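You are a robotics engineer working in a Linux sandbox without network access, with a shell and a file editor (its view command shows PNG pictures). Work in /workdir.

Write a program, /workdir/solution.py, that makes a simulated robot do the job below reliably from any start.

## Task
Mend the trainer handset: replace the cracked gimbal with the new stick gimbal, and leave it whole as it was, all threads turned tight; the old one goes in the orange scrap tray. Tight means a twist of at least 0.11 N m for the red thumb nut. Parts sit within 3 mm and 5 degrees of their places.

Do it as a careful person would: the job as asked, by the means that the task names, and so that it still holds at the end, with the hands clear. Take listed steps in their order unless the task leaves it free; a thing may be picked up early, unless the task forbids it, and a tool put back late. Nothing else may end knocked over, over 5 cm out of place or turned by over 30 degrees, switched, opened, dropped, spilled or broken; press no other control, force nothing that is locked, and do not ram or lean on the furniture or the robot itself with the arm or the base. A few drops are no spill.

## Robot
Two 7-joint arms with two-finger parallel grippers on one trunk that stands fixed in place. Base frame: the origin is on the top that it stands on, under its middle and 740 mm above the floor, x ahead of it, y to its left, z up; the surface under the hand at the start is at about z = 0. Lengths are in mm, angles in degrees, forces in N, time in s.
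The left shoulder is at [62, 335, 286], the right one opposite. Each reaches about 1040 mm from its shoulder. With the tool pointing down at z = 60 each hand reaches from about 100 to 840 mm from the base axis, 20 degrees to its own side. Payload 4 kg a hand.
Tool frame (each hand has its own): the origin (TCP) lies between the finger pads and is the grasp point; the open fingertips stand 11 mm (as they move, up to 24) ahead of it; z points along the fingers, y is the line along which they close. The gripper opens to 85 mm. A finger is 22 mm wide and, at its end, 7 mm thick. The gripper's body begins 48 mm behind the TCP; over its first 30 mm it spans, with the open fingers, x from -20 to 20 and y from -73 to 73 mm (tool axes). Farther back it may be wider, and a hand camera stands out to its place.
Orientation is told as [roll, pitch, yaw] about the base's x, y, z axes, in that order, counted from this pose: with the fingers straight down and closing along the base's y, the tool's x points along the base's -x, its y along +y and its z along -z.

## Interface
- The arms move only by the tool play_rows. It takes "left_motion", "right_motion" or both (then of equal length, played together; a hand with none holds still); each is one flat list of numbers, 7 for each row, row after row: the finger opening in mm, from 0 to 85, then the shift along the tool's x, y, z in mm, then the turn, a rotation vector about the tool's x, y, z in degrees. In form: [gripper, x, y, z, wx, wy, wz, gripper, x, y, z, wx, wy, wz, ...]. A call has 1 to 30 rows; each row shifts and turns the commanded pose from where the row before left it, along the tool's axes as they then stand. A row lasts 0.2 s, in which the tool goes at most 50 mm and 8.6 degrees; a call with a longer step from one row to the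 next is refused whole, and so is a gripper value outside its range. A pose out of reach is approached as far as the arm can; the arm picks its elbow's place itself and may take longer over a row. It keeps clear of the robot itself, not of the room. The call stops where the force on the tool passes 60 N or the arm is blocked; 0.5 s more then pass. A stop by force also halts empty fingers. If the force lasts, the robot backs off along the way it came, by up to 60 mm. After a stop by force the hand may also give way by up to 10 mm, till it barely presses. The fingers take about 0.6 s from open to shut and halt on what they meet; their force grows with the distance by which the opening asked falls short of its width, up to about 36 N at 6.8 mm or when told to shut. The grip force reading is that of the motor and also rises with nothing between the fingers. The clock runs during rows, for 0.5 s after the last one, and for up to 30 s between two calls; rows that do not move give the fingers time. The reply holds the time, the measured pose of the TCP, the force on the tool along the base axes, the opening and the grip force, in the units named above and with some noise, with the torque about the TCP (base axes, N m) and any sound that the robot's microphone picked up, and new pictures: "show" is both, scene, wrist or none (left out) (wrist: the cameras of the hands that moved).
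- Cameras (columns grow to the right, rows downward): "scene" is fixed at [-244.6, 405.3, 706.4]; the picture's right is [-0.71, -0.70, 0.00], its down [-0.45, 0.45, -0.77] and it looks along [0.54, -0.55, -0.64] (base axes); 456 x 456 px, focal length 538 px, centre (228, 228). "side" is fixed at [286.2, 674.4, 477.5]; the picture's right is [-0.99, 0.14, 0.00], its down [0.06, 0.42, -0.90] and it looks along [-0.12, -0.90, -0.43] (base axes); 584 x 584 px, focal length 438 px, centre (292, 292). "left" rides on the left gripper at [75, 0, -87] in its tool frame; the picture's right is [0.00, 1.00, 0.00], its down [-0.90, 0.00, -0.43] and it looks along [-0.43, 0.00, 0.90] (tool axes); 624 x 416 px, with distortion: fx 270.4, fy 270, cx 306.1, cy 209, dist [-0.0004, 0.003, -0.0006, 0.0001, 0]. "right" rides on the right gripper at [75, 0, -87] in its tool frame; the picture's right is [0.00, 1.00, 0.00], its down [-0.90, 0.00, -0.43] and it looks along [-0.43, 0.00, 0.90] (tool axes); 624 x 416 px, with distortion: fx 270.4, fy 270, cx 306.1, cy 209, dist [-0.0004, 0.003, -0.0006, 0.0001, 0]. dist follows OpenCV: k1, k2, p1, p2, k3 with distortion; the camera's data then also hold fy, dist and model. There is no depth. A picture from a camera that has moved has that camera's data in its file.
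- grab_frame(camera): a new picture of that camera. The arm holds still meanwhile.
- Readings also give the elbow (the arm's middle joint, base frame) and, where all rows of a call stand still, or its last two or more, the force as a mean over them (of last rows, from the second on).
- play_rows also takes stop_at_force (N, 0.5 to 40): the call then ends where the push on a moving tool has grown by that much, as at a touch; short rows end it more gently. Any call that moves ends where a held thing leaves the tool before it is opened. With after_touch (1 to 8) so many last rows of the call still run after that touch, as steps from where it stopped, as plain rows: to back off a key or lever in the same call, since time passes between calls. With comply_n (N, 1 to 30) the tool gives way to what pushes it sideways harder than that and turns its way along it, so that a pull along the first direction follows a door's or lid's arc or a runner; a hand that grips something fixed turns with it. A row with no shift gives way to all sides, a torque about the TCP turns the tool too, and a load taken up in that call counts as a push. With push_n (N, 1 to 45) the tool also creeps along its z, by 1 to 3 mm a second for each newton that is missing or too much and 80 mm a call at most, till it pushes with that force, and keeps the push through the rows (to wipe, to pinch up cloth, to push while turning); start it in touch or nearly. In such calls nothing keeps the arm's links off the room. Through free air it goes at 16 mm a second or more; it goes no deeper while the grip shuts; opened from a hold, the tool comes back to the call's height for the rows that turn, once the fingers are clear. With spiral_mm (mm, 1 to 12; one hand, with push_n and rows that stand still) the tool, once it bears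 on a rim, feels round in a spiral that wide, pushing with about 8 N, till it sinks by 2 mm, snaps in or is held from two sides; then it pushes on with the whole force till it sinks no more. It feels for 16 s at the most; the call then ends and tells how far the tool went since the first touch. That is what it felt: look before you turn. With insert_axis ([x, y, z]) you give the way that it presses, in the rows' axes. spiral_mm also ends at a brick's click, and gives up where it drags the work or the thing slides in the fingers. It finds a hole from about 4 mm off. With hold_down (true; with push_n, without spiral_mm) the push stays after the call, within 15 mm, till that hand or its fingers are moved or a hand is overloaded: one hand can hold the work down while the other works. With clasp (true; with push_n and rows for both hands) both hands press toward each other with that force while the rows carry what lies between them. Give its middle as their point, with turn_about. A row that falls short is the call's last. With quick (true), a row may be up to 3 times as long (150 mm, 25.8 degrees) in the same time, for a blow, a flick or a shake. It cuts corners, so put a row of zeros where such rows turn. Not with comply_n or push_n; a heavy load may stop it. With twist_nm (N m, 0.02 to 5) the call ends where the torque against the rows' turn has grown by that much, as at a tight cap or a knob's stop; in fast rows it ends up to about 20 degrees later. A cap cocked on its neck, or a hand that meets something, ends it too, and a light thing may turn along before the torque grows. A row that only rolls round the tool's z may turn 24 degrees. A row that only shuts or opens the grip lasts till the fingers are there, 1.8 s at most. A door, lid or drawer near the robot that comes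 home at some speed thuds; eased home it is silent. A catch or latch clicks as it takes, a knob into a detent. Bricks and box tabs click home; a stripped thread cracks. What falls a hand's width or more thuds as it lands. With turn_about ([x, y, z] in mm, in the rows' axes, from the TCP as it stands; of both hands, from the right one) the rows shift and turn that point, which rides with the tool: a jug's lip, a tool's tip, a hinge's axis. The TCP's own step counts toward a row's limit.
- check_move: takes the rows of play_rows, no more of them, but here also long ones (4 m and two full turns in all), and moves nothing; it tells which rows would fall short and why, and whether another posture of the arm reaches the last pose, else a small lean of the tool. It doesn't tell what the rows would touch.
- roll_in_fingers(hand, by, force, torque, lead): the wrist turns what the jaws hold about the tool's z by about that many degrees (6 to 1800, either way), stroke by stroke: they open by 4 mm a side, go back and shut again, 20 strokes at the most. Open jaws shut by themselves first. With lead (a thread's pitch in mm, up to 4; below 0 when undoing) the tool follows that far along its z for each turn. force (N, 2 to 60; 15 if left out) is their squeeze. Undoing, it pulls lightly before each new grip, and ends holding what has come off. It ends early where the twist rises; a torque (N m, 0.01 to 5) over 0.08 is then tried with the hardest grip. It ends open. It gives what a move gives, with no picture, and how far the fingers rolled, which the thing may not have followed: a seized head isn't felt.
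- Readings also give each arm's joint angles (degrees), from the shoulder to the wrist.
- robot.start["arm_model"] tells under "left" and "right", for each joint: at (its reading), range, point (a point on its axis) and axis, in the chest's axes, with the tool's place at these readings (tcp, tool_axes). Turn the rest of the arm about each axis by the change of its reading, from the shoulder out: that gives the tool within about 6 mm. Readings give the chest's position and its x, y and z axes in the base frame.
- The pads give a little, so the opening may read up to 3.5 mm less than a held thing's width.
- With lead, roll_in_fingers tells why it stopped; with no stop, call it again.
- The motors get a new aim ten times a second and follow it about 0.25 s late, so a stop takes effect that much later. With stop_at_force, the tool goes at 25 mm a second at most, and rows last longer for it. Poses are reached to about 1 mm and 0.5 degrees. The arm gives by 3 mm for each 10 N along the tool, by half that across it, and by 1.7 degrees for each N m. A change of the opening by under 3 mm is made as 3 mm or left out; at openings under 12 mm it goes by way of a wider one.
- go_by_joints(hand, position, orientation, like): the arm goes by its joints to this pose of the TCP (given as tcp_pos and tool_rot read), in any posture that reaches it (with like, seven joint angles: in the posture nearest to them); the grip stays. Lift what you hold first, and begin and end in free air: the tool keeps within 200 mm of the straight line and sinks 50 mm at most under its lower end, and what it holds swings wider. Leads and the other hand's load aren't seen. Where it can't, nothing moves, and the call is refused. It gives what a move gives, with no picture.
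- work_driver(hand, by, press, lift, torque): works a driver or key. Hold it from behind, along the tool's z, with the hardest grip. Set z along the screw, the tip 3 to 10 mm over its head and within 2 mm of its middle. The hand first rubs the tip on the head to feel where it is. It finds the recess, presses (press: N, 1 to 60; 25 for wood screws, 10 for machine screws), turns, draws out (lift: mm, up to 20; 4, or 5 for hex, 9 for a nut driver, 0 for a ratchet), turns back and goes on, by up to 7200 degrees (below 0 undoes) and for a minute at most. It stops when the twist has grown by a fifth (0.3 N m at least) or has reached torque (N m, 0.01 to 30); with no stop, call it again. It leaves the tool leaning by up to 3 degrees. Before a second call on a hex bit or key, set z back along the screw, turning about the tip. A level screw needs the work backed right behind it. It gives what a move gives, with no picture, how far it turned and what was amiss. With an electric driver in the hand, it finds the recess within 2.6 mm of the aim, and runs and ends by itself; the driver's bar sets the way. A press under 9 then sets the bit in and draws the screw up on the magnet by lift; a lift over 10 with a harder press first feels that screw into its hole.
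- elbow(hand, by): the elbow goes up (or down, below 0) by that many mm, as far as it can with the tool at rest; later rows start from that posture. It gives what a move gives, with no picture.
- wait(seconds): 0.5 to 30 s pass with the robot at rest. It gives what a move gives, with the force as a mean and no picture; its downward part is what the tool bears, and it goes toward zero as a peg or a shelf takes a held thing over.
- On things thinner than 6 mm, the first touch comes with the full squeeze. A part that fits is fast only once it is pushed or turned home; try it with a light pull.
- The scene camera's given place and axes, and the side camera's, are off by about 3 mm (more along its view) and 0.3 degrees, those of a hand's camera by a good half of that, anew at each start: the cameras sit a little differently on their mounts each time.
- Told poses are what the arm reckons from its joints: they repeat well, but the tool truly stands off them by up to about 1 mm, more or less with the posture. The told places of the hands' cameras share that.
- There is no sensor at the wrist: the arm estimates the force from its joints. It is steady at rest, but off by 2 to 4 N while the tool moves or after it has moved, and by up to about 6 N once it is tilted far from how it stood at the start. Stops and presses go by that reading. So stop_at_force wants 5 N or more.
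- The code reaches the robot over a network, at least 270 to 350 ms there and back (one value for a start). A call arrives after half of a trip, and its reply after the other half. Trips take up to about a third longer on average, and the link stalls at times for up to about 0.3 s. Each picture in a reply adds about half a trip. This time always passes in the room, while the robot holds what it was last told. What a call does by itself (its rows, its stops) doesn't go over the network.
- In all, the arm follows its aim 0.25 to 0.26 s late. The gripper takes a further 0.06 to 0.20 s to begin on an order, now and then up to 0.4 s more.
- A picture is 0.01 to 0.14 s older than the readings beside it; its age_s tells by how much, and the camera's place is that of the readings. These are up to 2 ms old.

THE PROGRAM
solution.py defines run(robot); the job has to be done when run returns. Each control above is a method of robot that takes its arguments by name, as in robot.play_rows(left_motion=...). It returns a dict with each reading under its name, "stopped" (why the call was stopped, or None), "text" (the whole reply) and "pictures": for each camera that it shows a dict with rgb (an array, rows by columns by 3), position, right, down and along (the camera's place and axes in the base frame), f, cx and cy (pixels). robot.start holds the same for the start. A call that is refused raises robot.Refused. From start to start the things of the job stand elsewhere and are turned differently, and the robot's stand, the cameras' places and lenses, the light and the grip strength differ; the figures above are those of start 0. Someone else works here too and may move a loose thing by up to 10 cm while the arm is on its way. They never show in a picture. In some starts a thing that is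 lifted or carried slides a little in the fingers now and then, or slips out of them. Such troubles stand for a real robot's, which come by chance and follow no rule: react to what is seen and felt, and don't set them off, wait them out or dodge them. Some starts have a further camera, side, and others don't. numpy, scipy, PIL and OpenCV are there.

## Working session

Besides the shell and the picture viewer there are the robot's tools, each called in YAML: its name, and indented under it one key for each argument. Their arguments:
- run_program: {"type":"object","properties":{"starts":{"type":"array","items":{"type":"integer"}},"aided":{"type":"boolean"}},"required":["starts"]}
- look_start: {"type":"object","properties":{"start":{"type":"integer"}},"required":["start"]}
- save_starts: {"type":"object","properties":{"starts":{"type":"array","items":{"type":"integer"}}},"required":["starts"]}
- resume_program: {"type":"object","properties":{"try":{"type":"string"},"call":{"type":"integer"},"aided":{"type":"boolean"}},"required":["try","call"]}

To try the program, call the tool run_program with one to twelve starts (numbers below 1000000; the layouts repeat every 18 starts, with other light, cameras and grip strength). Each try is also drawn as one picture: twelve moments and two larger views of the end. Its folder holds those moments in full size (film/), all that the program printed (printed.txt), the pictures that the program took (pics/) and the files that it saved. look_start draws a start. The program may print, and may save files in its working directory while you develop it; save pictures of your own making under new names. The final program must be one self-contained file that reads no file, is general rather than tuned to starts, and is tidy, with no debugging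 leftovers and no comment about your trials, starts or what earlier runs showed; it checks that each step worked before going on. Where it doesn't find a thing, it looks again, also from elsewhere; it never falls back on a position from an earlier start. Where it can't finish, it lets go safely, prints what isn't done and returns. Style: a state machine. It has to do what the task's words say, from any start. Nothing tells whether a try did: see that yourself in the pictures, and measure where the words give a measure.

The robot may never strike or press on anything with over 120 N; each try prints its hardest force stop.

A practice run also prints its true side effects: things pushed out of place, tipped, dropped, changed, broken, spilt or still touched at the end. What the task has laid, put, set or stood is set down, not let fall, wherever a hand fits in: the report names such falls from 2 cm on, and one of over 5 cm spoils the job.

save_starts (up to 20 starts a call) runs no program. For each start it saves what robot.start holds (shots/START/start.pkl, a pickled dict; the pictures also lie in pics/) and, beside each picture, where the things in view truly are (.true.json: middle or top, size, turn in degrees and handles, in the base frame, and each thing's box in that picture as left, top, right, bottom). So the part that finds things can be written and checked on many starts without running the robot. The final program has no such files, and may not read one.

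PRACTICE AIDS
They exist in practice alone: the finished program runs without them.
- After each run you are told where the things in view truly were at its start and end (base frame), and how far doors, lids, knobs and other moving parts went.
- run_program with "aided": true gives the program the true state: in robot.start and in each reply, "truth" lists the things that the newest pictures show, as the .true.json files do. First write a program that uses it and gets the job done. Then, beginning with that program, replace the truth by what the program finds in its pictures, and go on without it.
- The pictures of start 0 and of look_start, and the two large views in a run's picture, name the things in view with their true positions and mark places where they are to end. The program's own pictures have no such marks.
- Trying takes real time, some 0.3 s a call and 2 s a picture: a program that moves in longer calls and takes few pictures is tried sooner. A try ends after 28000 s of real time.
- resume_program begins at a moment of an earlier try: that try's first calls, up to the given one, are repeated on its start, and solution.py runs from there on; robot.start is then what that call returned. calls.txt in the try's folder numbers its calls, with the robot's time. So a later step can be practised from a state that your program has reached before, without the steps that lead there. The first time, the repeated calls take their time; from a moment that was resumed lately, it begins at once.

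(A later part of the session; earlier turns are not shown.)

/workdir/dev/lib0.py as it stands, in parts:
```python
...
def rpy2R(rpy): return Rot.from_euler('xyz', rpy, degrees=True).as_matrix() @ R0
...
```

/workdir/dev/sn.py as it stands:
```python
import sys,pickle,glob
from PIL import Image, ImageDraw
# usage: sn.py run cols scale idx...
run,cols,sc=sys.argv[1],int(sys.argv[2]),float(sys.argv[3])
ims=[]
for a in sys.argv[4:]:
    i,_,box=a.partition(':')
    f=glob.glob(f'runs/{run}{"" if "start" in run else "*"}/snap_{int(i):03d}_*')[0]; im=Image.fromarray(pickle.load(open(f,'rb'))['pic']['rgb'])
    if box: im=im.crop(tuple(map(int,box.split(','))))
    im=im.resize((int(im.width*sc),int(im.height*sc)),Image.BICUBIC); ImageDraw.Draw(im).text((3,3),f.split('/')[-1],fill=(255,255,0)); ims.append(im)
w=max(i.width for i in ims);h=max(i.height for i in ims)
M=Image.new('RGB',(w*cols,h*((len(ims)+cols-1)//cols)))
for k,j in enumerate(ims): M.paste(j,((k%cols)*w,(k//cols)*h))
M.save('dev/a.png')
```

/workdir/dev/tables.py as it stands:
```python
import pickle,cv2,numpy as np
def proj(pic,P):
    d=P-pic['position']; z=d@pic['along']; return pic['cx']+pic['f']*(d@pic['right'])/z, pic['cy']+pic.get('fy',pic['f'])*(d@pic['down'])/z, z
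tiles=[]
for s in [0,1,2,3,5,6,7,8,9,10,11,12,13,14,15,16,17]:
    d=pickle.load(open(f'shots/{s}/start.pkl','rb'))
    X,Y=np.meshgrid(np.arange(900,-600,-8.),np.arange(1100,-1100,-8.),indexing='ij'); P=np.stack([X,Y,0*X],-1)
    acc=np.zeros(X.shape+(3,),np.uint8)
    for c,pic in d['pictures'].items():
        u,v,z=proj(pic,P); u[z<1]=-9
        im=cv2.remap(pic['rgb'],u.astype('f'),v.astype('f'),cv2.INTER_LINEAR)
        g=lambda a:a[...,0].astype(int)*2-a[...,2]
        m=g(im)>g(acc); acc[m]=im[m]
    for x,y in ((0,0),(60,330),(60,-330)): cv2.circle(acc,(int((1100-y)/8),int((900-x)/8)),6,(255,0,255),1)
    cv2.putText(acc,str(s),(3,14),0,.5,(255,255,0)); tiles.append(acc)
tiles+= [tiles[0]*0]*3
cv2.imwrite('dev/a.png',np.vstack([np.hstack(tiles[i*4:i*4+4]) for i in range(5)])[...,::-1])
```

View /workdir/dev/b.png

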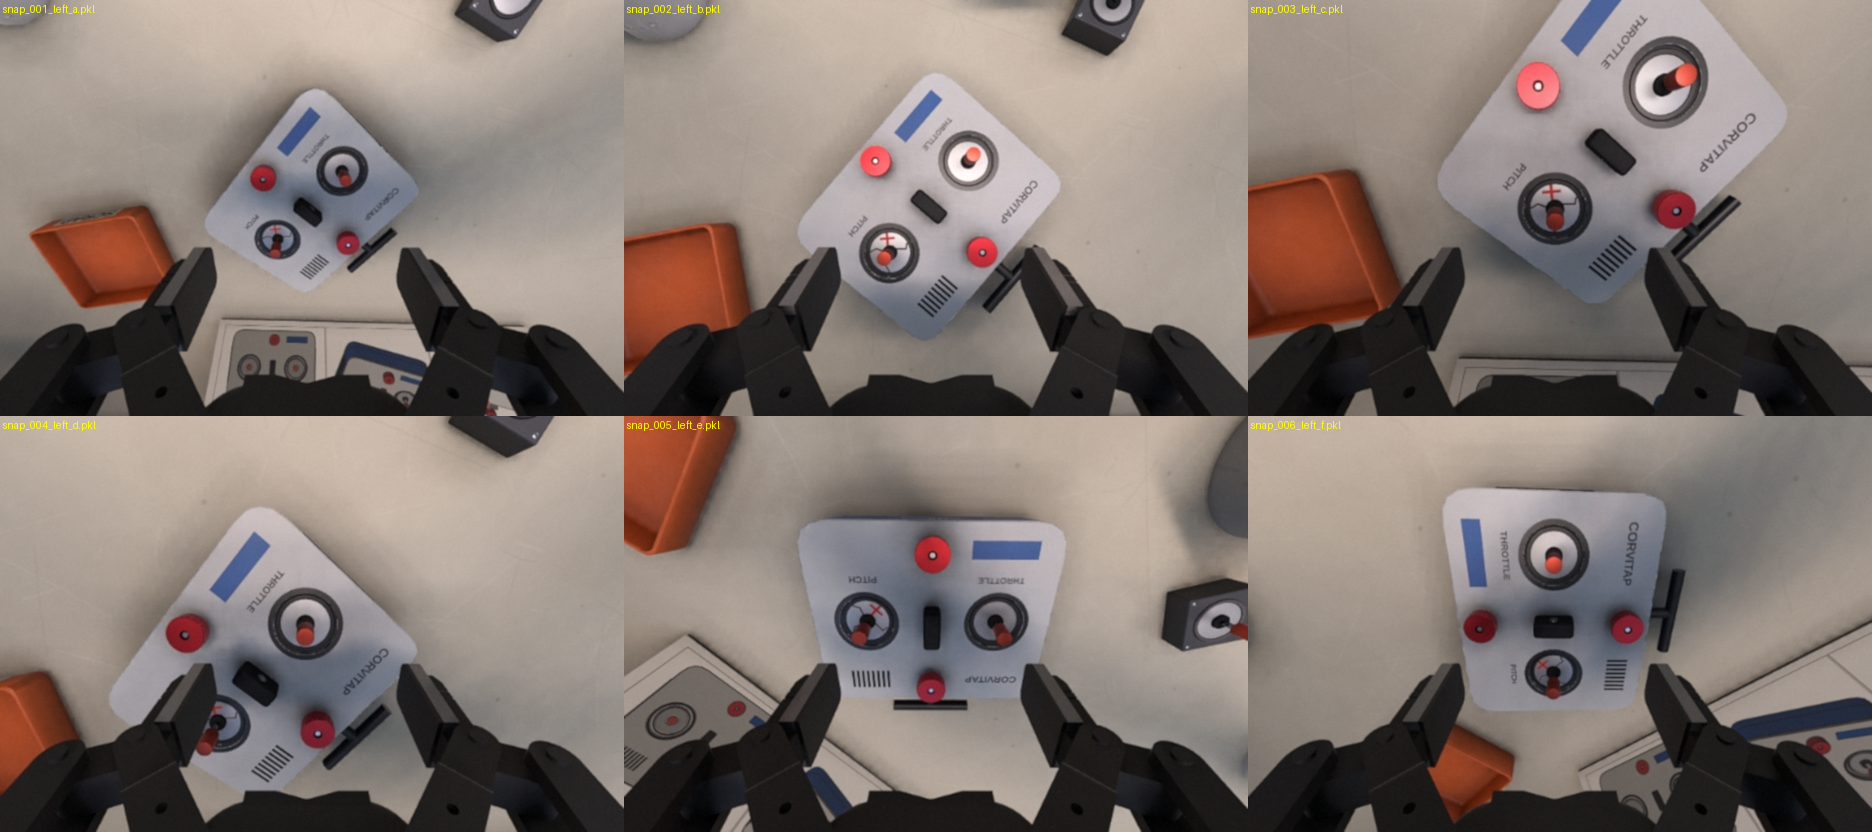

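View /workdir/dev/a.png

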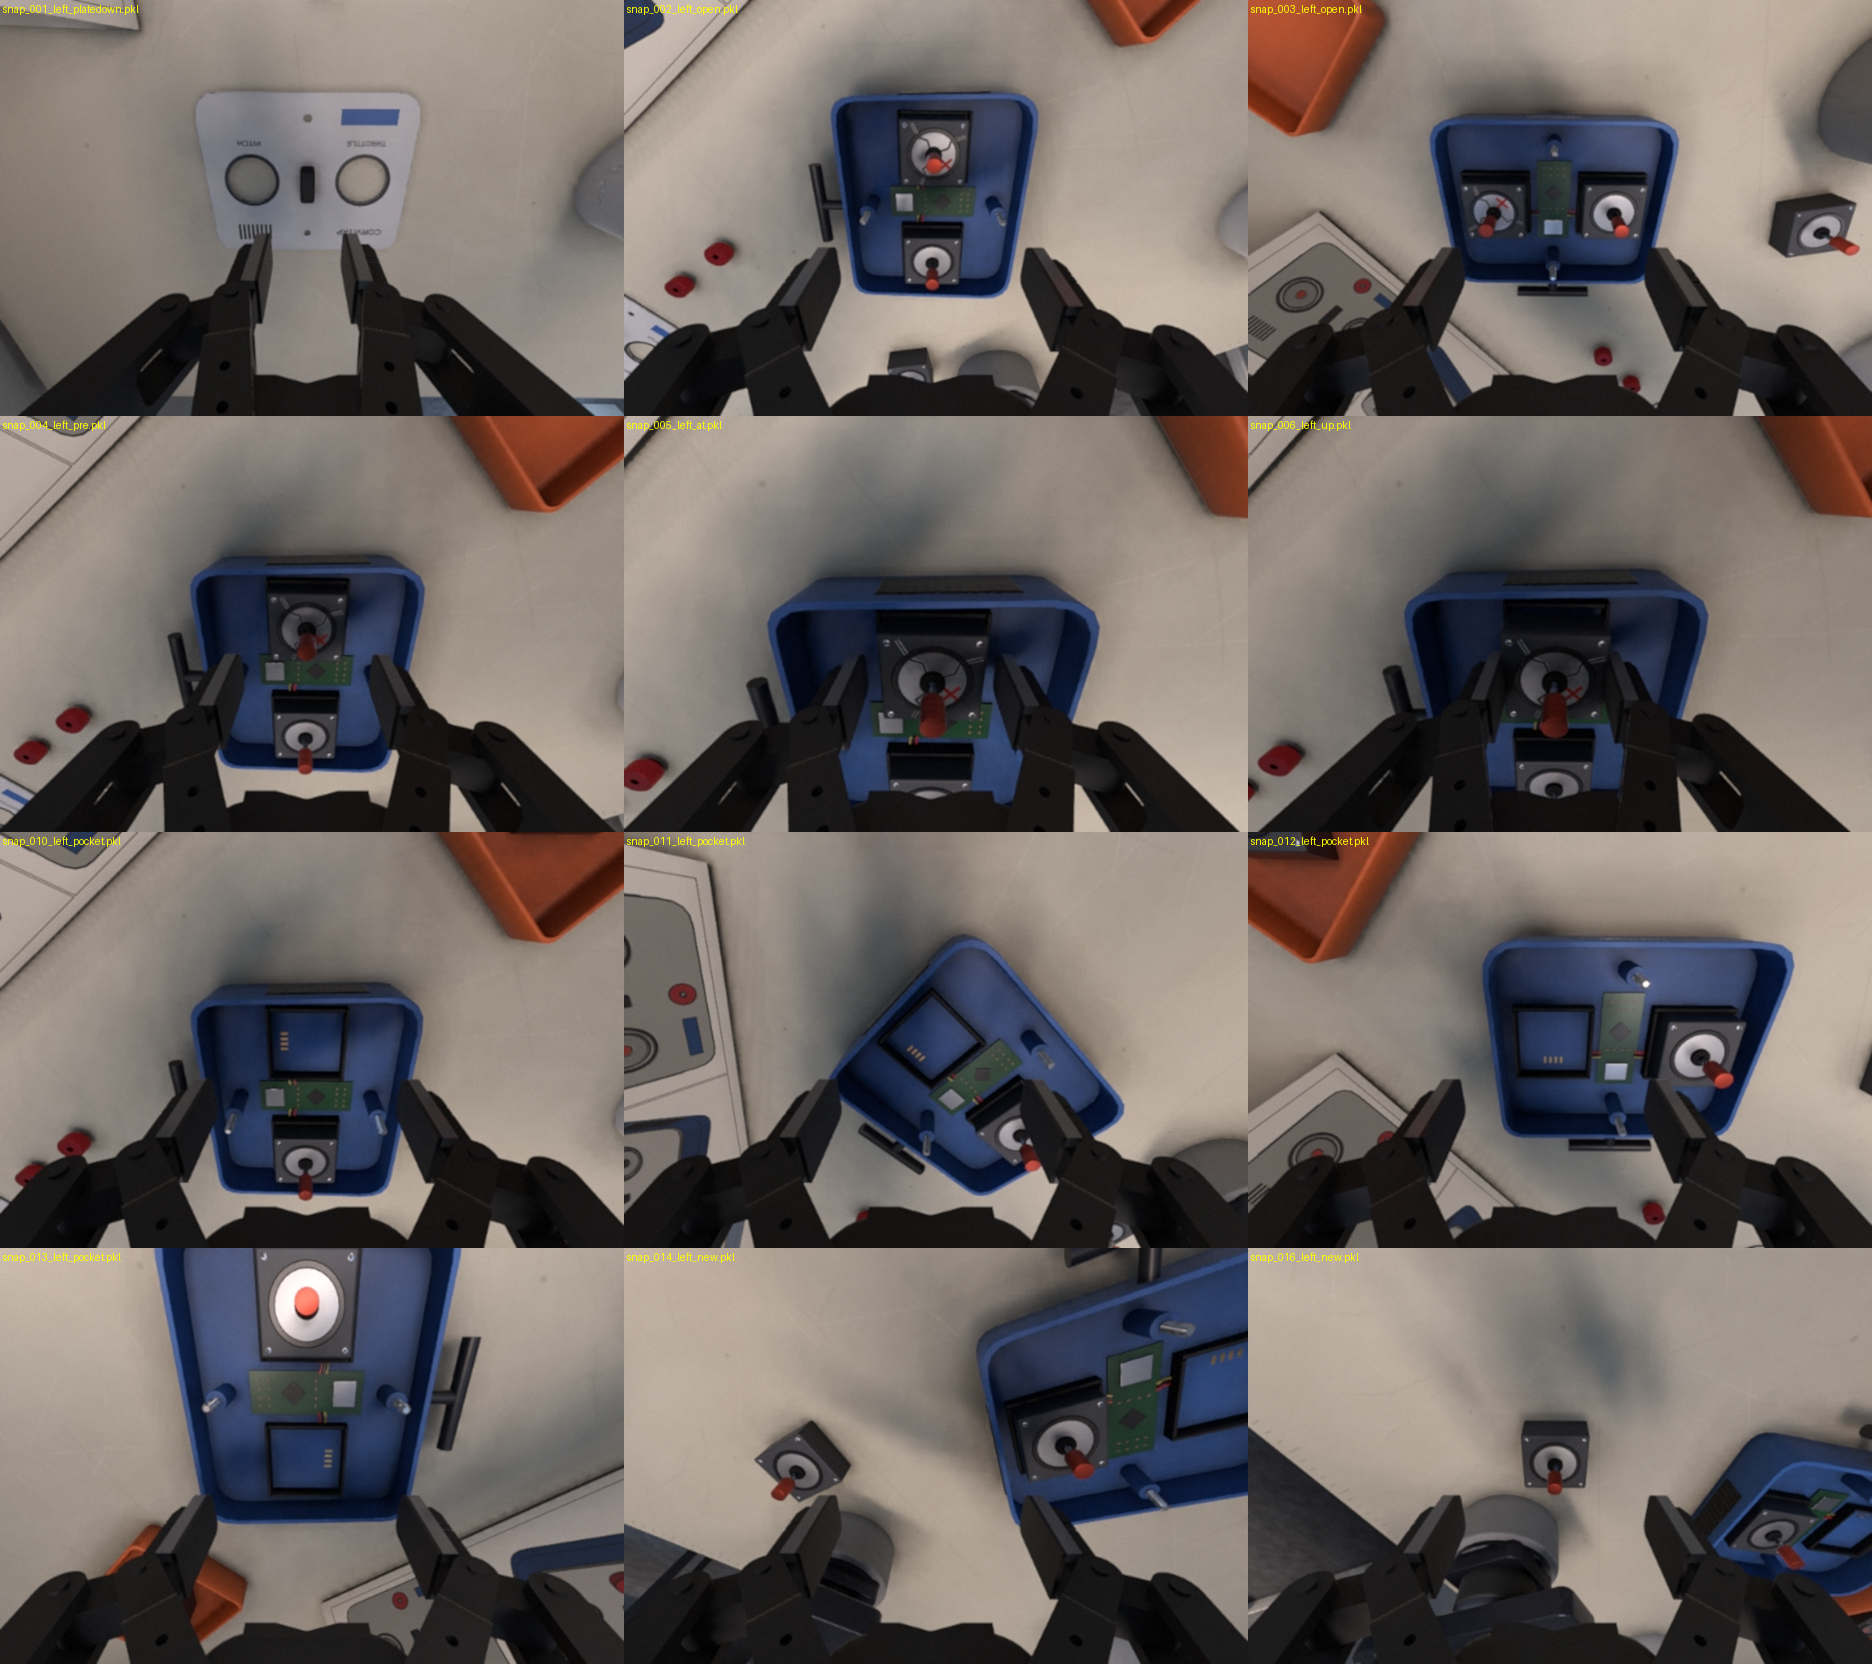

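```bash
cd /workdir && python3 - <<'E'
import pickle,glob,json,numpy as np,sys
sys.path.insert(0,'dev')
from lib0 import *
np.set_printoptions(suppress=True,precision=2,linewidth=200)
for n in [0,1,2,3,22,5,6,7,8,9,10,11,12,13,14,15,16,17,18,20]:
    s=pickle.load(open(f'shots/{n}/start.pkl','rb'))
    p=s['pictures']['left']; R=rpy2R(s['left_tool_rot'])
    th={}
    for f in glob.glob(f'shots/{n}/pics/*.true.json'):
        for t in json.load(open(f))['things']:
            if 'centre' in t and (t['name']!='stick gimbal' or t['centre'][2]<30): th[t['name']]=(*map(int,t['centre'][:2]),int(t['yaw']))
    print(n,(R.T@(p['position']-s['left_tcp_pos'])).round(0),(R.T@p['along']),p['f'],p['rgb'].shape[:2],p['dist'][:2],'|',[th.get(k) for k in('handset faceplate','stick gimbal','orange scrap tray','leaflet')],np.array(s['left_tcp_pos']).round(),np.array(s['right_tcp_pos']).round())
E
python3 dev/tables.py
```

```text
0 [ 75.   0. -87.] [-0.43 -0.    0.9 ] 270.4 (416, 624) [-0.  0.] | [(257, -80, -40), (85, 73, 155), (335, -306, -79), (543, 10, -91)] [543.   2. 288.] [ 421. -441.  290.]
1 [ 75.   0. -88.] [-0.43  0.    0.9 ] 270.4 (416, 624) [-0.  0.] | [(193, -27, -91), (342, 103, -85), (221, -295, -128), (594, -93, -97)] [536.  93. 256.] [ 471. -367.  302.]
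2 [ 75.   0. -88.] [-0.43 -0.    0.9 ] 270.4 (416, 624) [-0.  0.] | [(275, 296, 136), (25, 217, -86), None, None] [444. 571. 320.] [376.   6. 258.]
3 [ 75.   0. -88.] [-0.43  0.    0.9 ] 270.4 (416, 624) [-0.  0.] | [(191, 167, -110), (148, 345, 12), (187, -194, -69), (531, 208, -97)] [440. 464. 282.] [373.  50. 286.]
22 [ 75.  -0. -88.] [-0.43 -0.    0.9 ] 270.4 (416, 624) [-0.  0.] | [(186, 36, -106), (262, 230, -16), (190, -170, -60), (497, -7, -94)] [481. 254. 316.] [452. -85. 319.]
5 [ 76.  -0. -88.] [-0.43  0.    0.9 ] 270.4 (416, 624) [-0.  0.] | [(276, 11, -68), (120, 96, -51), (317, -227, -93), (551, 115, -86)] [425. 175. 345.] [ 450. -305.  333.]
6 [ 75.   0. -87.] [-0.43 -0.    0.9 ] 270.4 (416, 624) [-0.  0.] | [(228, -463, 14), (235, -71, -62), (481, -368, -73), (479, -73, -50)] [375. -28. 274.] [ 446. -640.  271.]
7 [ 75.  -0. -88.] [-0.43 -0.    0.9 ] 270.4 (416, 624) [-0.  0.] | [(200, -5, -38), (258, 288, 158), (295, -251, -52), (553, 75, -96)] [425. 176. 323.] [ 434. -154.  348.]
8 [ 75.  -0. -87.] [-0.43  0.    0.9 ] 270.4 (416, 624) [-0.  0.] | [(278, 87, -120), (247, 243, 105), (250, -173, -62), (578, 70, -91)] [510. 365. 324.] [ 447. -109.  284.]
9 [ 75.   0. -87.] [-0.43 -0.    0.9 ] 270.4 (416, 624) [-0.  0.] | [(315, 127, -97), (135, -22, -58), (220, -147, -94), (543, 191, -91)] [373. 269. 348.] [ 442. -125.  296.]
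10 [ 75.   0. -87.] [-0.43 -0.    0.9 ] 270.4 (416, 624) [-0.  0.] | [(272, -52, -129), (177, 120, 65), (252, -329, -81), (548, -85, -86)] [456.  62. 246.] [ 450. -401.  260.]
11 [ 75.   0. -87.] [-0.43 -0.    0.9 ] 270.4 (416, 624) [-0.  0.] | [(213, -148, -82), (236, 53, 85), (342, -347, -113), (549, 60, -107)] [375. -33. 261.] [ 422. -555.  290.]
12 [ 75.  -0. -87.] [-0.43  0.    0.9 ] 270.4 (416, 624) [-0.  0.] | [(276, 148, -102), (166, 389, 142), (151, -130, -83), (549, -20, -103)] [440. 629. 250.] [376.  21. 289.]
13 [ 75.  -0. -88.] [-0.43 -0.    0.9 ] 270.4 (416, 624) [-0.  0.] | [(302, 56, -73), (382, 284, -69), (186, -176, -72), (606, 62, -94)] [524. 269. 276.] [452. -85. 251.]
14 [ 75.  -0. -88.] [-0.43 -0.    0.9 ] 270.4 (416, 624) [-0.  0.] | [(191, -34, -112), (129, 195, -117), (374, -312, -96), (480, 11, -86)] [536.  92. 281.] [ 436. -324.  283.]
15 [ 75.  -0. -88.] [-0.43  0.    0.9 ] 270.4 (416, 624) [-0.  0.] | [(198, -33, -68), (439, 9, -71), (409, -120, -74), (594, 58, -90)] [444. 121. 339.] [ 479. -258.  319.]
16 [ 76.  -0. -87.] [-0.43  0.    0.9 ] 270.4 (416, 624) [-0.  0.] | [(237, 4, 23), (85, 154, 54), (255, 336, 39), None] [406. 362. 328.] [375. -30. 292.]
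17 [ 75.  -0. -87.] [-0.43 -0.    0.9 ] 270.4 (416, 624) [-0.  0.] | [(192, -67, -35), (253, 187, 141), (297, -273, -127), (498, 121, -93)] [454.  73. 270.] [ 441. -446.  277.]
18 [ 75.  -0. -87.] [-0.43 -0.    0.9 ] 270.4 (416, 624) [-0.  0.] | [(257, -80, -40), (85, 73, 155), (335, -306, -79), (543, 10, -91)] [541.  52. 305.] [ 516. -445.  310.]
20 [ 75.   0. -88.] [-0.43  0.    0.9 ] 270.4 (416, 624) [-0.  0.] | [(275, 296, 136), (25, 217, -86), None, None] [440. 563. 302.] [376.   7. 280.]
```

View /workdir/dev/a.png

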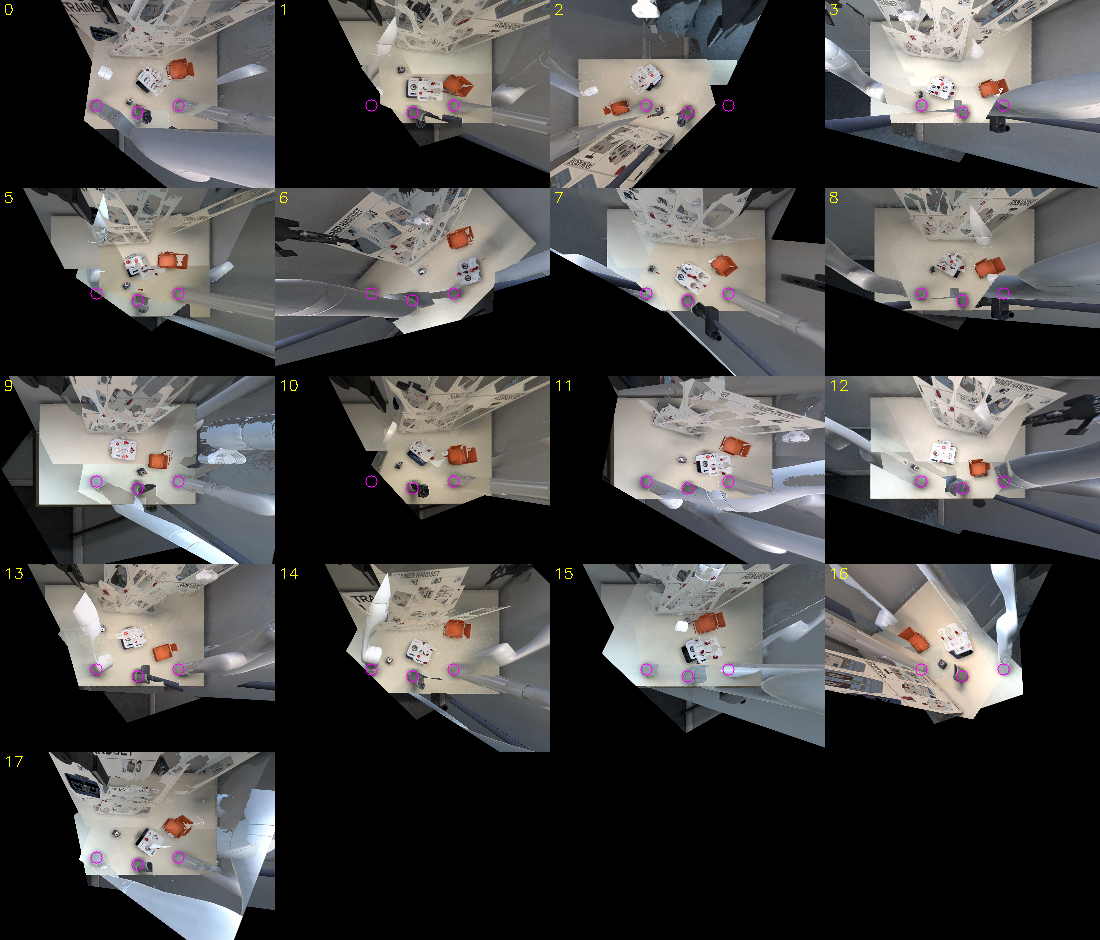

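```bash
cd /workdir && cat > dev/rect.py <<'E'
import pickle,glob,numpy as np,cv2,sys
def load(run,i):
    f=glob.glob(f'runs/{run}{"" if "start" in run else "*"}/snap_{i:03d}_*')[0]; return pickle.load(open(f,'rb'))
def proj(pic,P):
    d=P-pic['position']; z=d@pic['along']; return pic['cx']+pic['f']*(d@pic['right'])/z, pic['cy']+pic.get('fy',pic['f'])*(d@pic['down'])/z
def rect(pic,c,yaw,z,hx,hy,res,grid=10):
    xs=np.arange(-hx,hx,res)+res/2; ys=np.arange(hy,-hy,-res)-res/2; X,Y=np.meshgrid(xs,ys); a=np.radians(yaw)
    P=np.stack([c[0]+X*np.cos(a)-Y*np.sin(a),c[1]+X*np.sin(a)+Y*np.cos(a),0*X+z],-1); u,v=proj(pic,P)
    im=cv2.remap(pic['rgb'],u.astype('f'),v.astype('f'),cv2.INTER_CUBIC); im=(255*(im/255.)**0.75).astype(np.uint8)
    for x in np.arange(-100,101,grid):
        for y in np.arange(-100,101,grid):
            cv2.circle(im,(int((x+hx)/res),int((hy-y)/res)),1 if x*y else 2,(0,255,0),-1)
    return im
E
python3 - <<'E'
import sys; sys.path.insert(0,'dev')
from rect import *
a=load('002',2); b=load('007',1); c=load('008',12); d=load('008',2)
for s in (a,b,c,d): print([(t['name'],t['centre'],t['yaw']) for t in s['truth'] if 'centre' in t and 'handset' in t['name']])
ims=[rect(a['pic'],(257,-80),-40,41,100,90,0.22),rect(b['pic'],(257,-83),-36,41,100,90,0.22),rect(c['pic'],(257,-83),-36,38,100,90,0.22),rect(d['pic'],(257,-83),-36,38,100,90,0.22)]
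cv2.imwrite('dev/a.png',np.vstack([np.hstack(ims[:2]),np.hstack(ims[2:])])[...,::-1])
E
```

```text
[('blue handset body', [265.0, -69.0, 27.0], -40.0), ('handset faceplate', [257.0, -80.0, 48.0], -40.0)]
[('blue handset body', [266.0, -73.0, 27.0], -37.0), ('handset faceplate', [257.0, -84.0, 48.0], -36.0)]
[('blue handset body', [266.0, -72.0, 27.0], -36.0), ('handset faceplate', [339.0, 330.0, 10.0], 0.0)]
[('blue handset body', [266.0, -72.0, 27.0], -36.0), ('handset faceplate', [339.0, 330.0, 10.0], 0.0)]
```

View /workdir/dev/a.png

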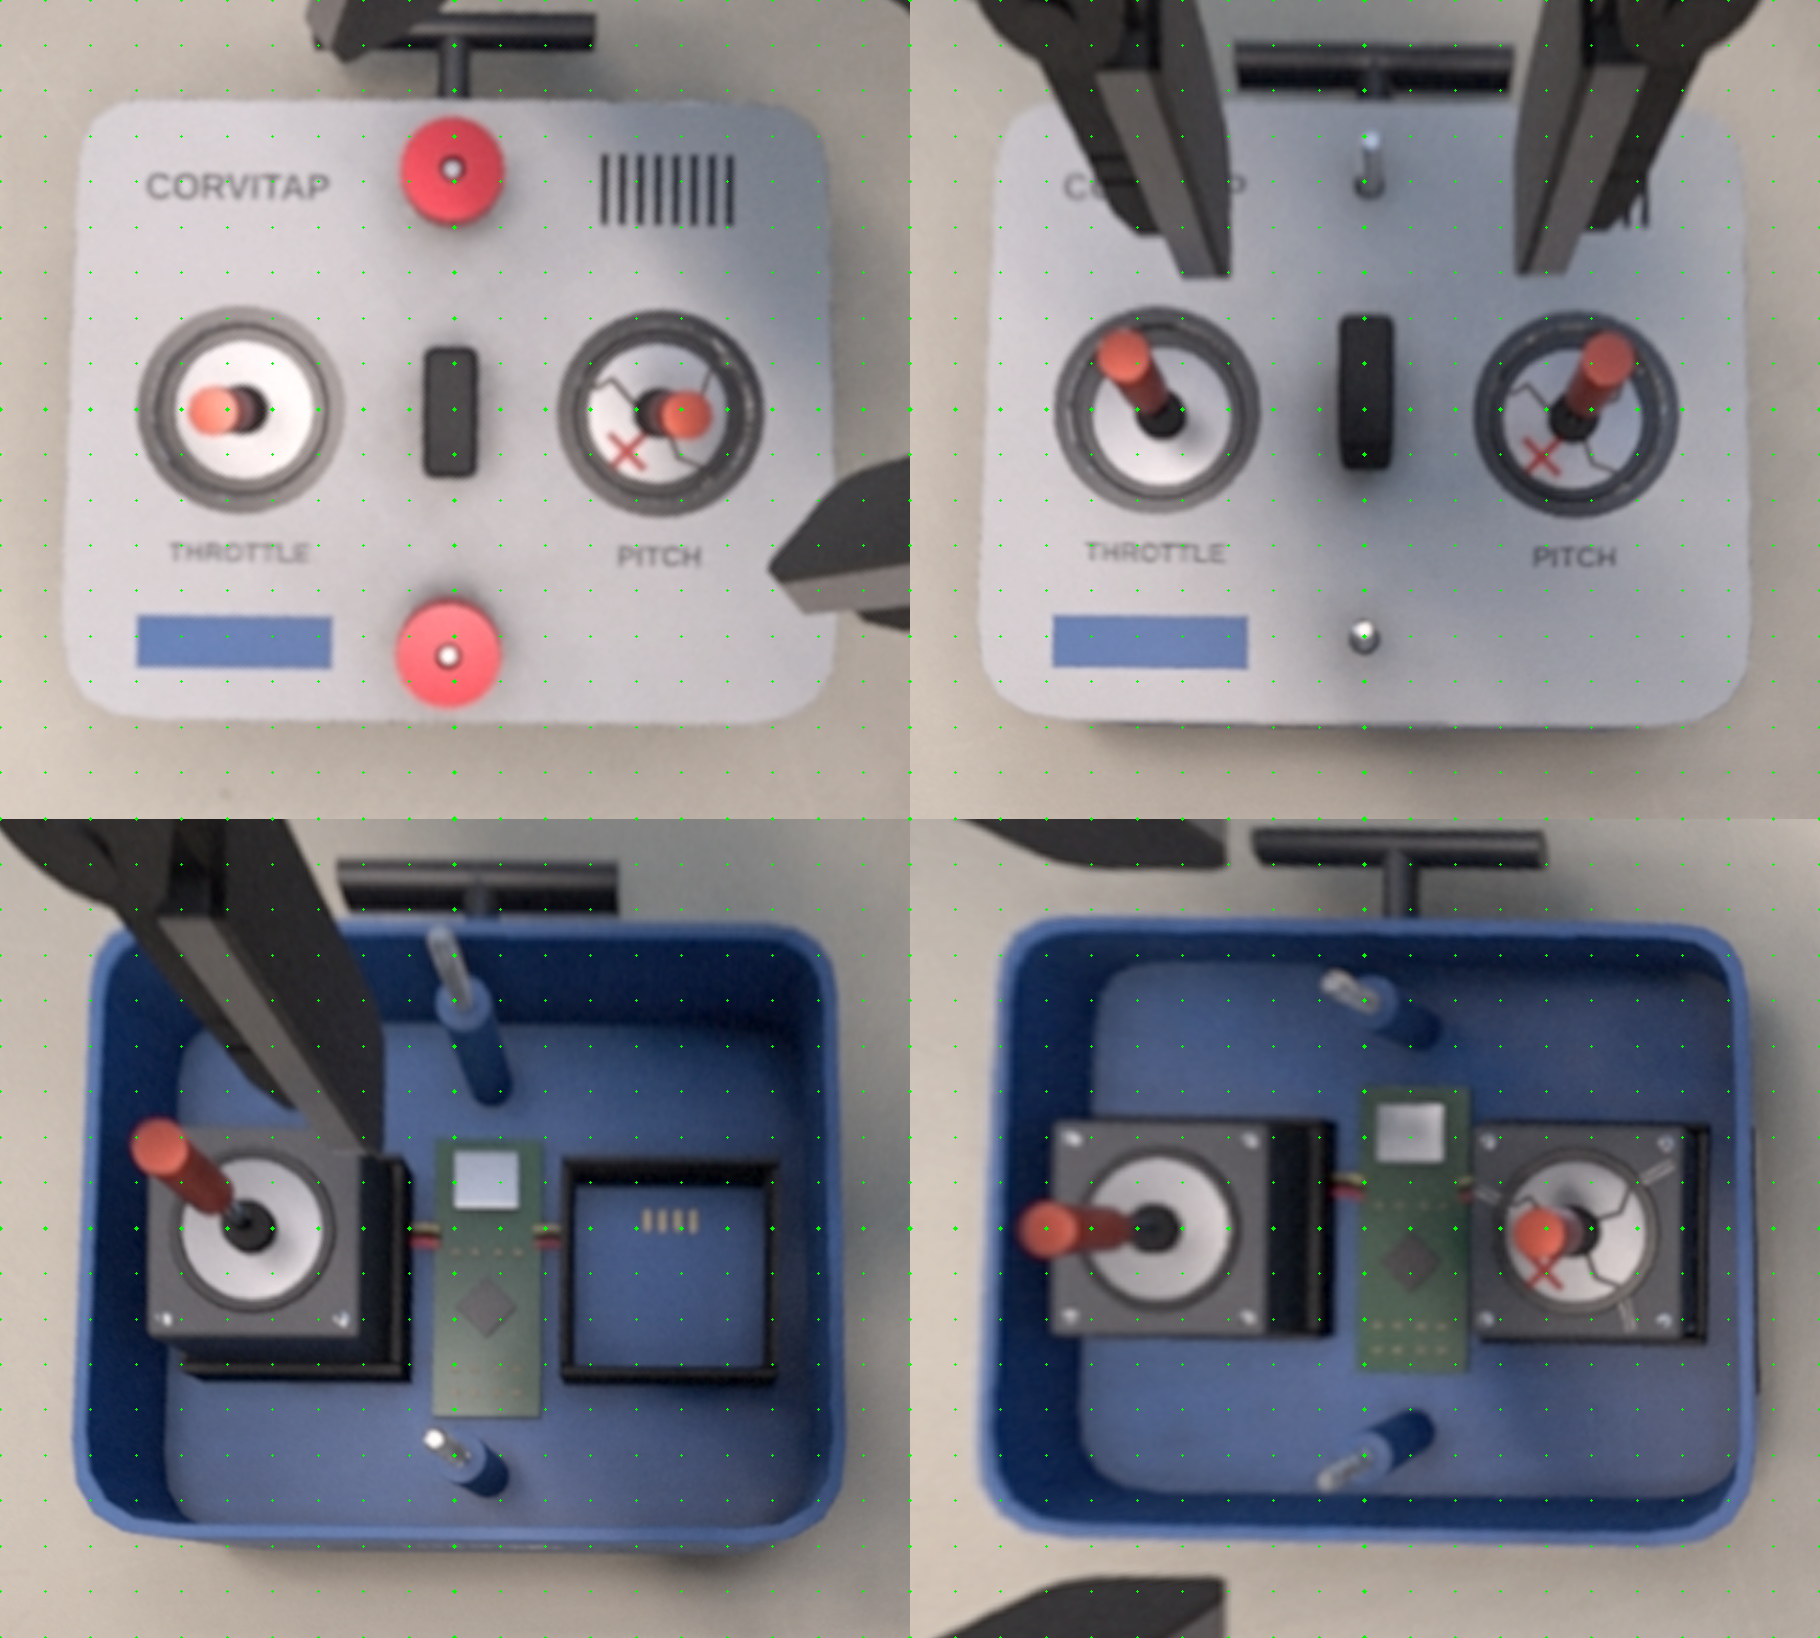

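```bash
cd /workdir && python3 dev/sn.py 003 4 0.75 1 2 3 4 5 6 7 9 && cp dev/a.png dev/b.png && python3 dev/sn.py 008 3 4.0 5:230,180,390,340 6:230,180,390,340 16:230,130,390,290 && cp dev/a.png dev/c.png; ls runs/004_start0 runs/005_start0 runs/007_start0 runs/010_start10 runs/010_start11| grep -v -E 'film|calls|pics|printed|solution' | tr '\n' ' '
```

```text
runs/004_start0: snap_001_left_r1.pkl snap_002_left_r1.pkl  runs/005_start0: snap_001_left_nutup.pkl snap_002_left_nutdown.pkl snap_003_left_x.pkl snap_004_left_x.pkl snap_005_left_x.pkl snap_006_left_x.pkl snap_007_left_x.pkl snap_008_left_x.pkl snap_009_left_x.pkl snap_010_left_x.pkl snap_011_left_x.pkl snap_012_left_x.pkl  runs/007_start0: snap_001_left_plate.pkl snap_002_left_plate.pkl snap_003_left_plate.pkl snap_004_left_held.pkl snap_005_left_held.pkl snap_006_left_held.pkl snap_007_left_held.pkl snap_008_left_held.pkl snap_009_left_held.pkl  runs/010_start10: snap_001_left_start.pkl snap_002_left_.pkl snap_003_left_.pkl snap_004_left_.pkl snap_005_left_.pkl snap_006_left_.pkl snap_007_left_.pkl snap_008_left_.pkl snap_009_left_.pkl snap_010_left_off.pkl snap_011_left_over.pkl snap_012_left_.pkl snap_013_left_over.pkl snap_014_left_.pkl snap_015_left_over.pkl snap_016_left_.pkl snap_017_left_over.pkl snap_018_left_.pkl  runs/010_start11: snap_001_left_start.pkl snap_002_left_.pkl snap_003_left_.pkl snap_004_left_.pkl snap_005_left_.pkl snap_006_left_.pkl snap_007_left_.pkl snap_008_left_.pkl snap_009_left_.pkl snap_010_left_off.pkl snap_011_left_over.pkl snap_012_left_.pkl snap_013_left_.pkl snap_014_left_.pkl snap_015_left_.pkl snap_016_left_.pkl snap_017_left_.pkl snap_018_left_.pkl snap_019_left_.pkl snap_020_left_.pkl snap_021_left_.pkl snap_022_left_.pkl 
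```

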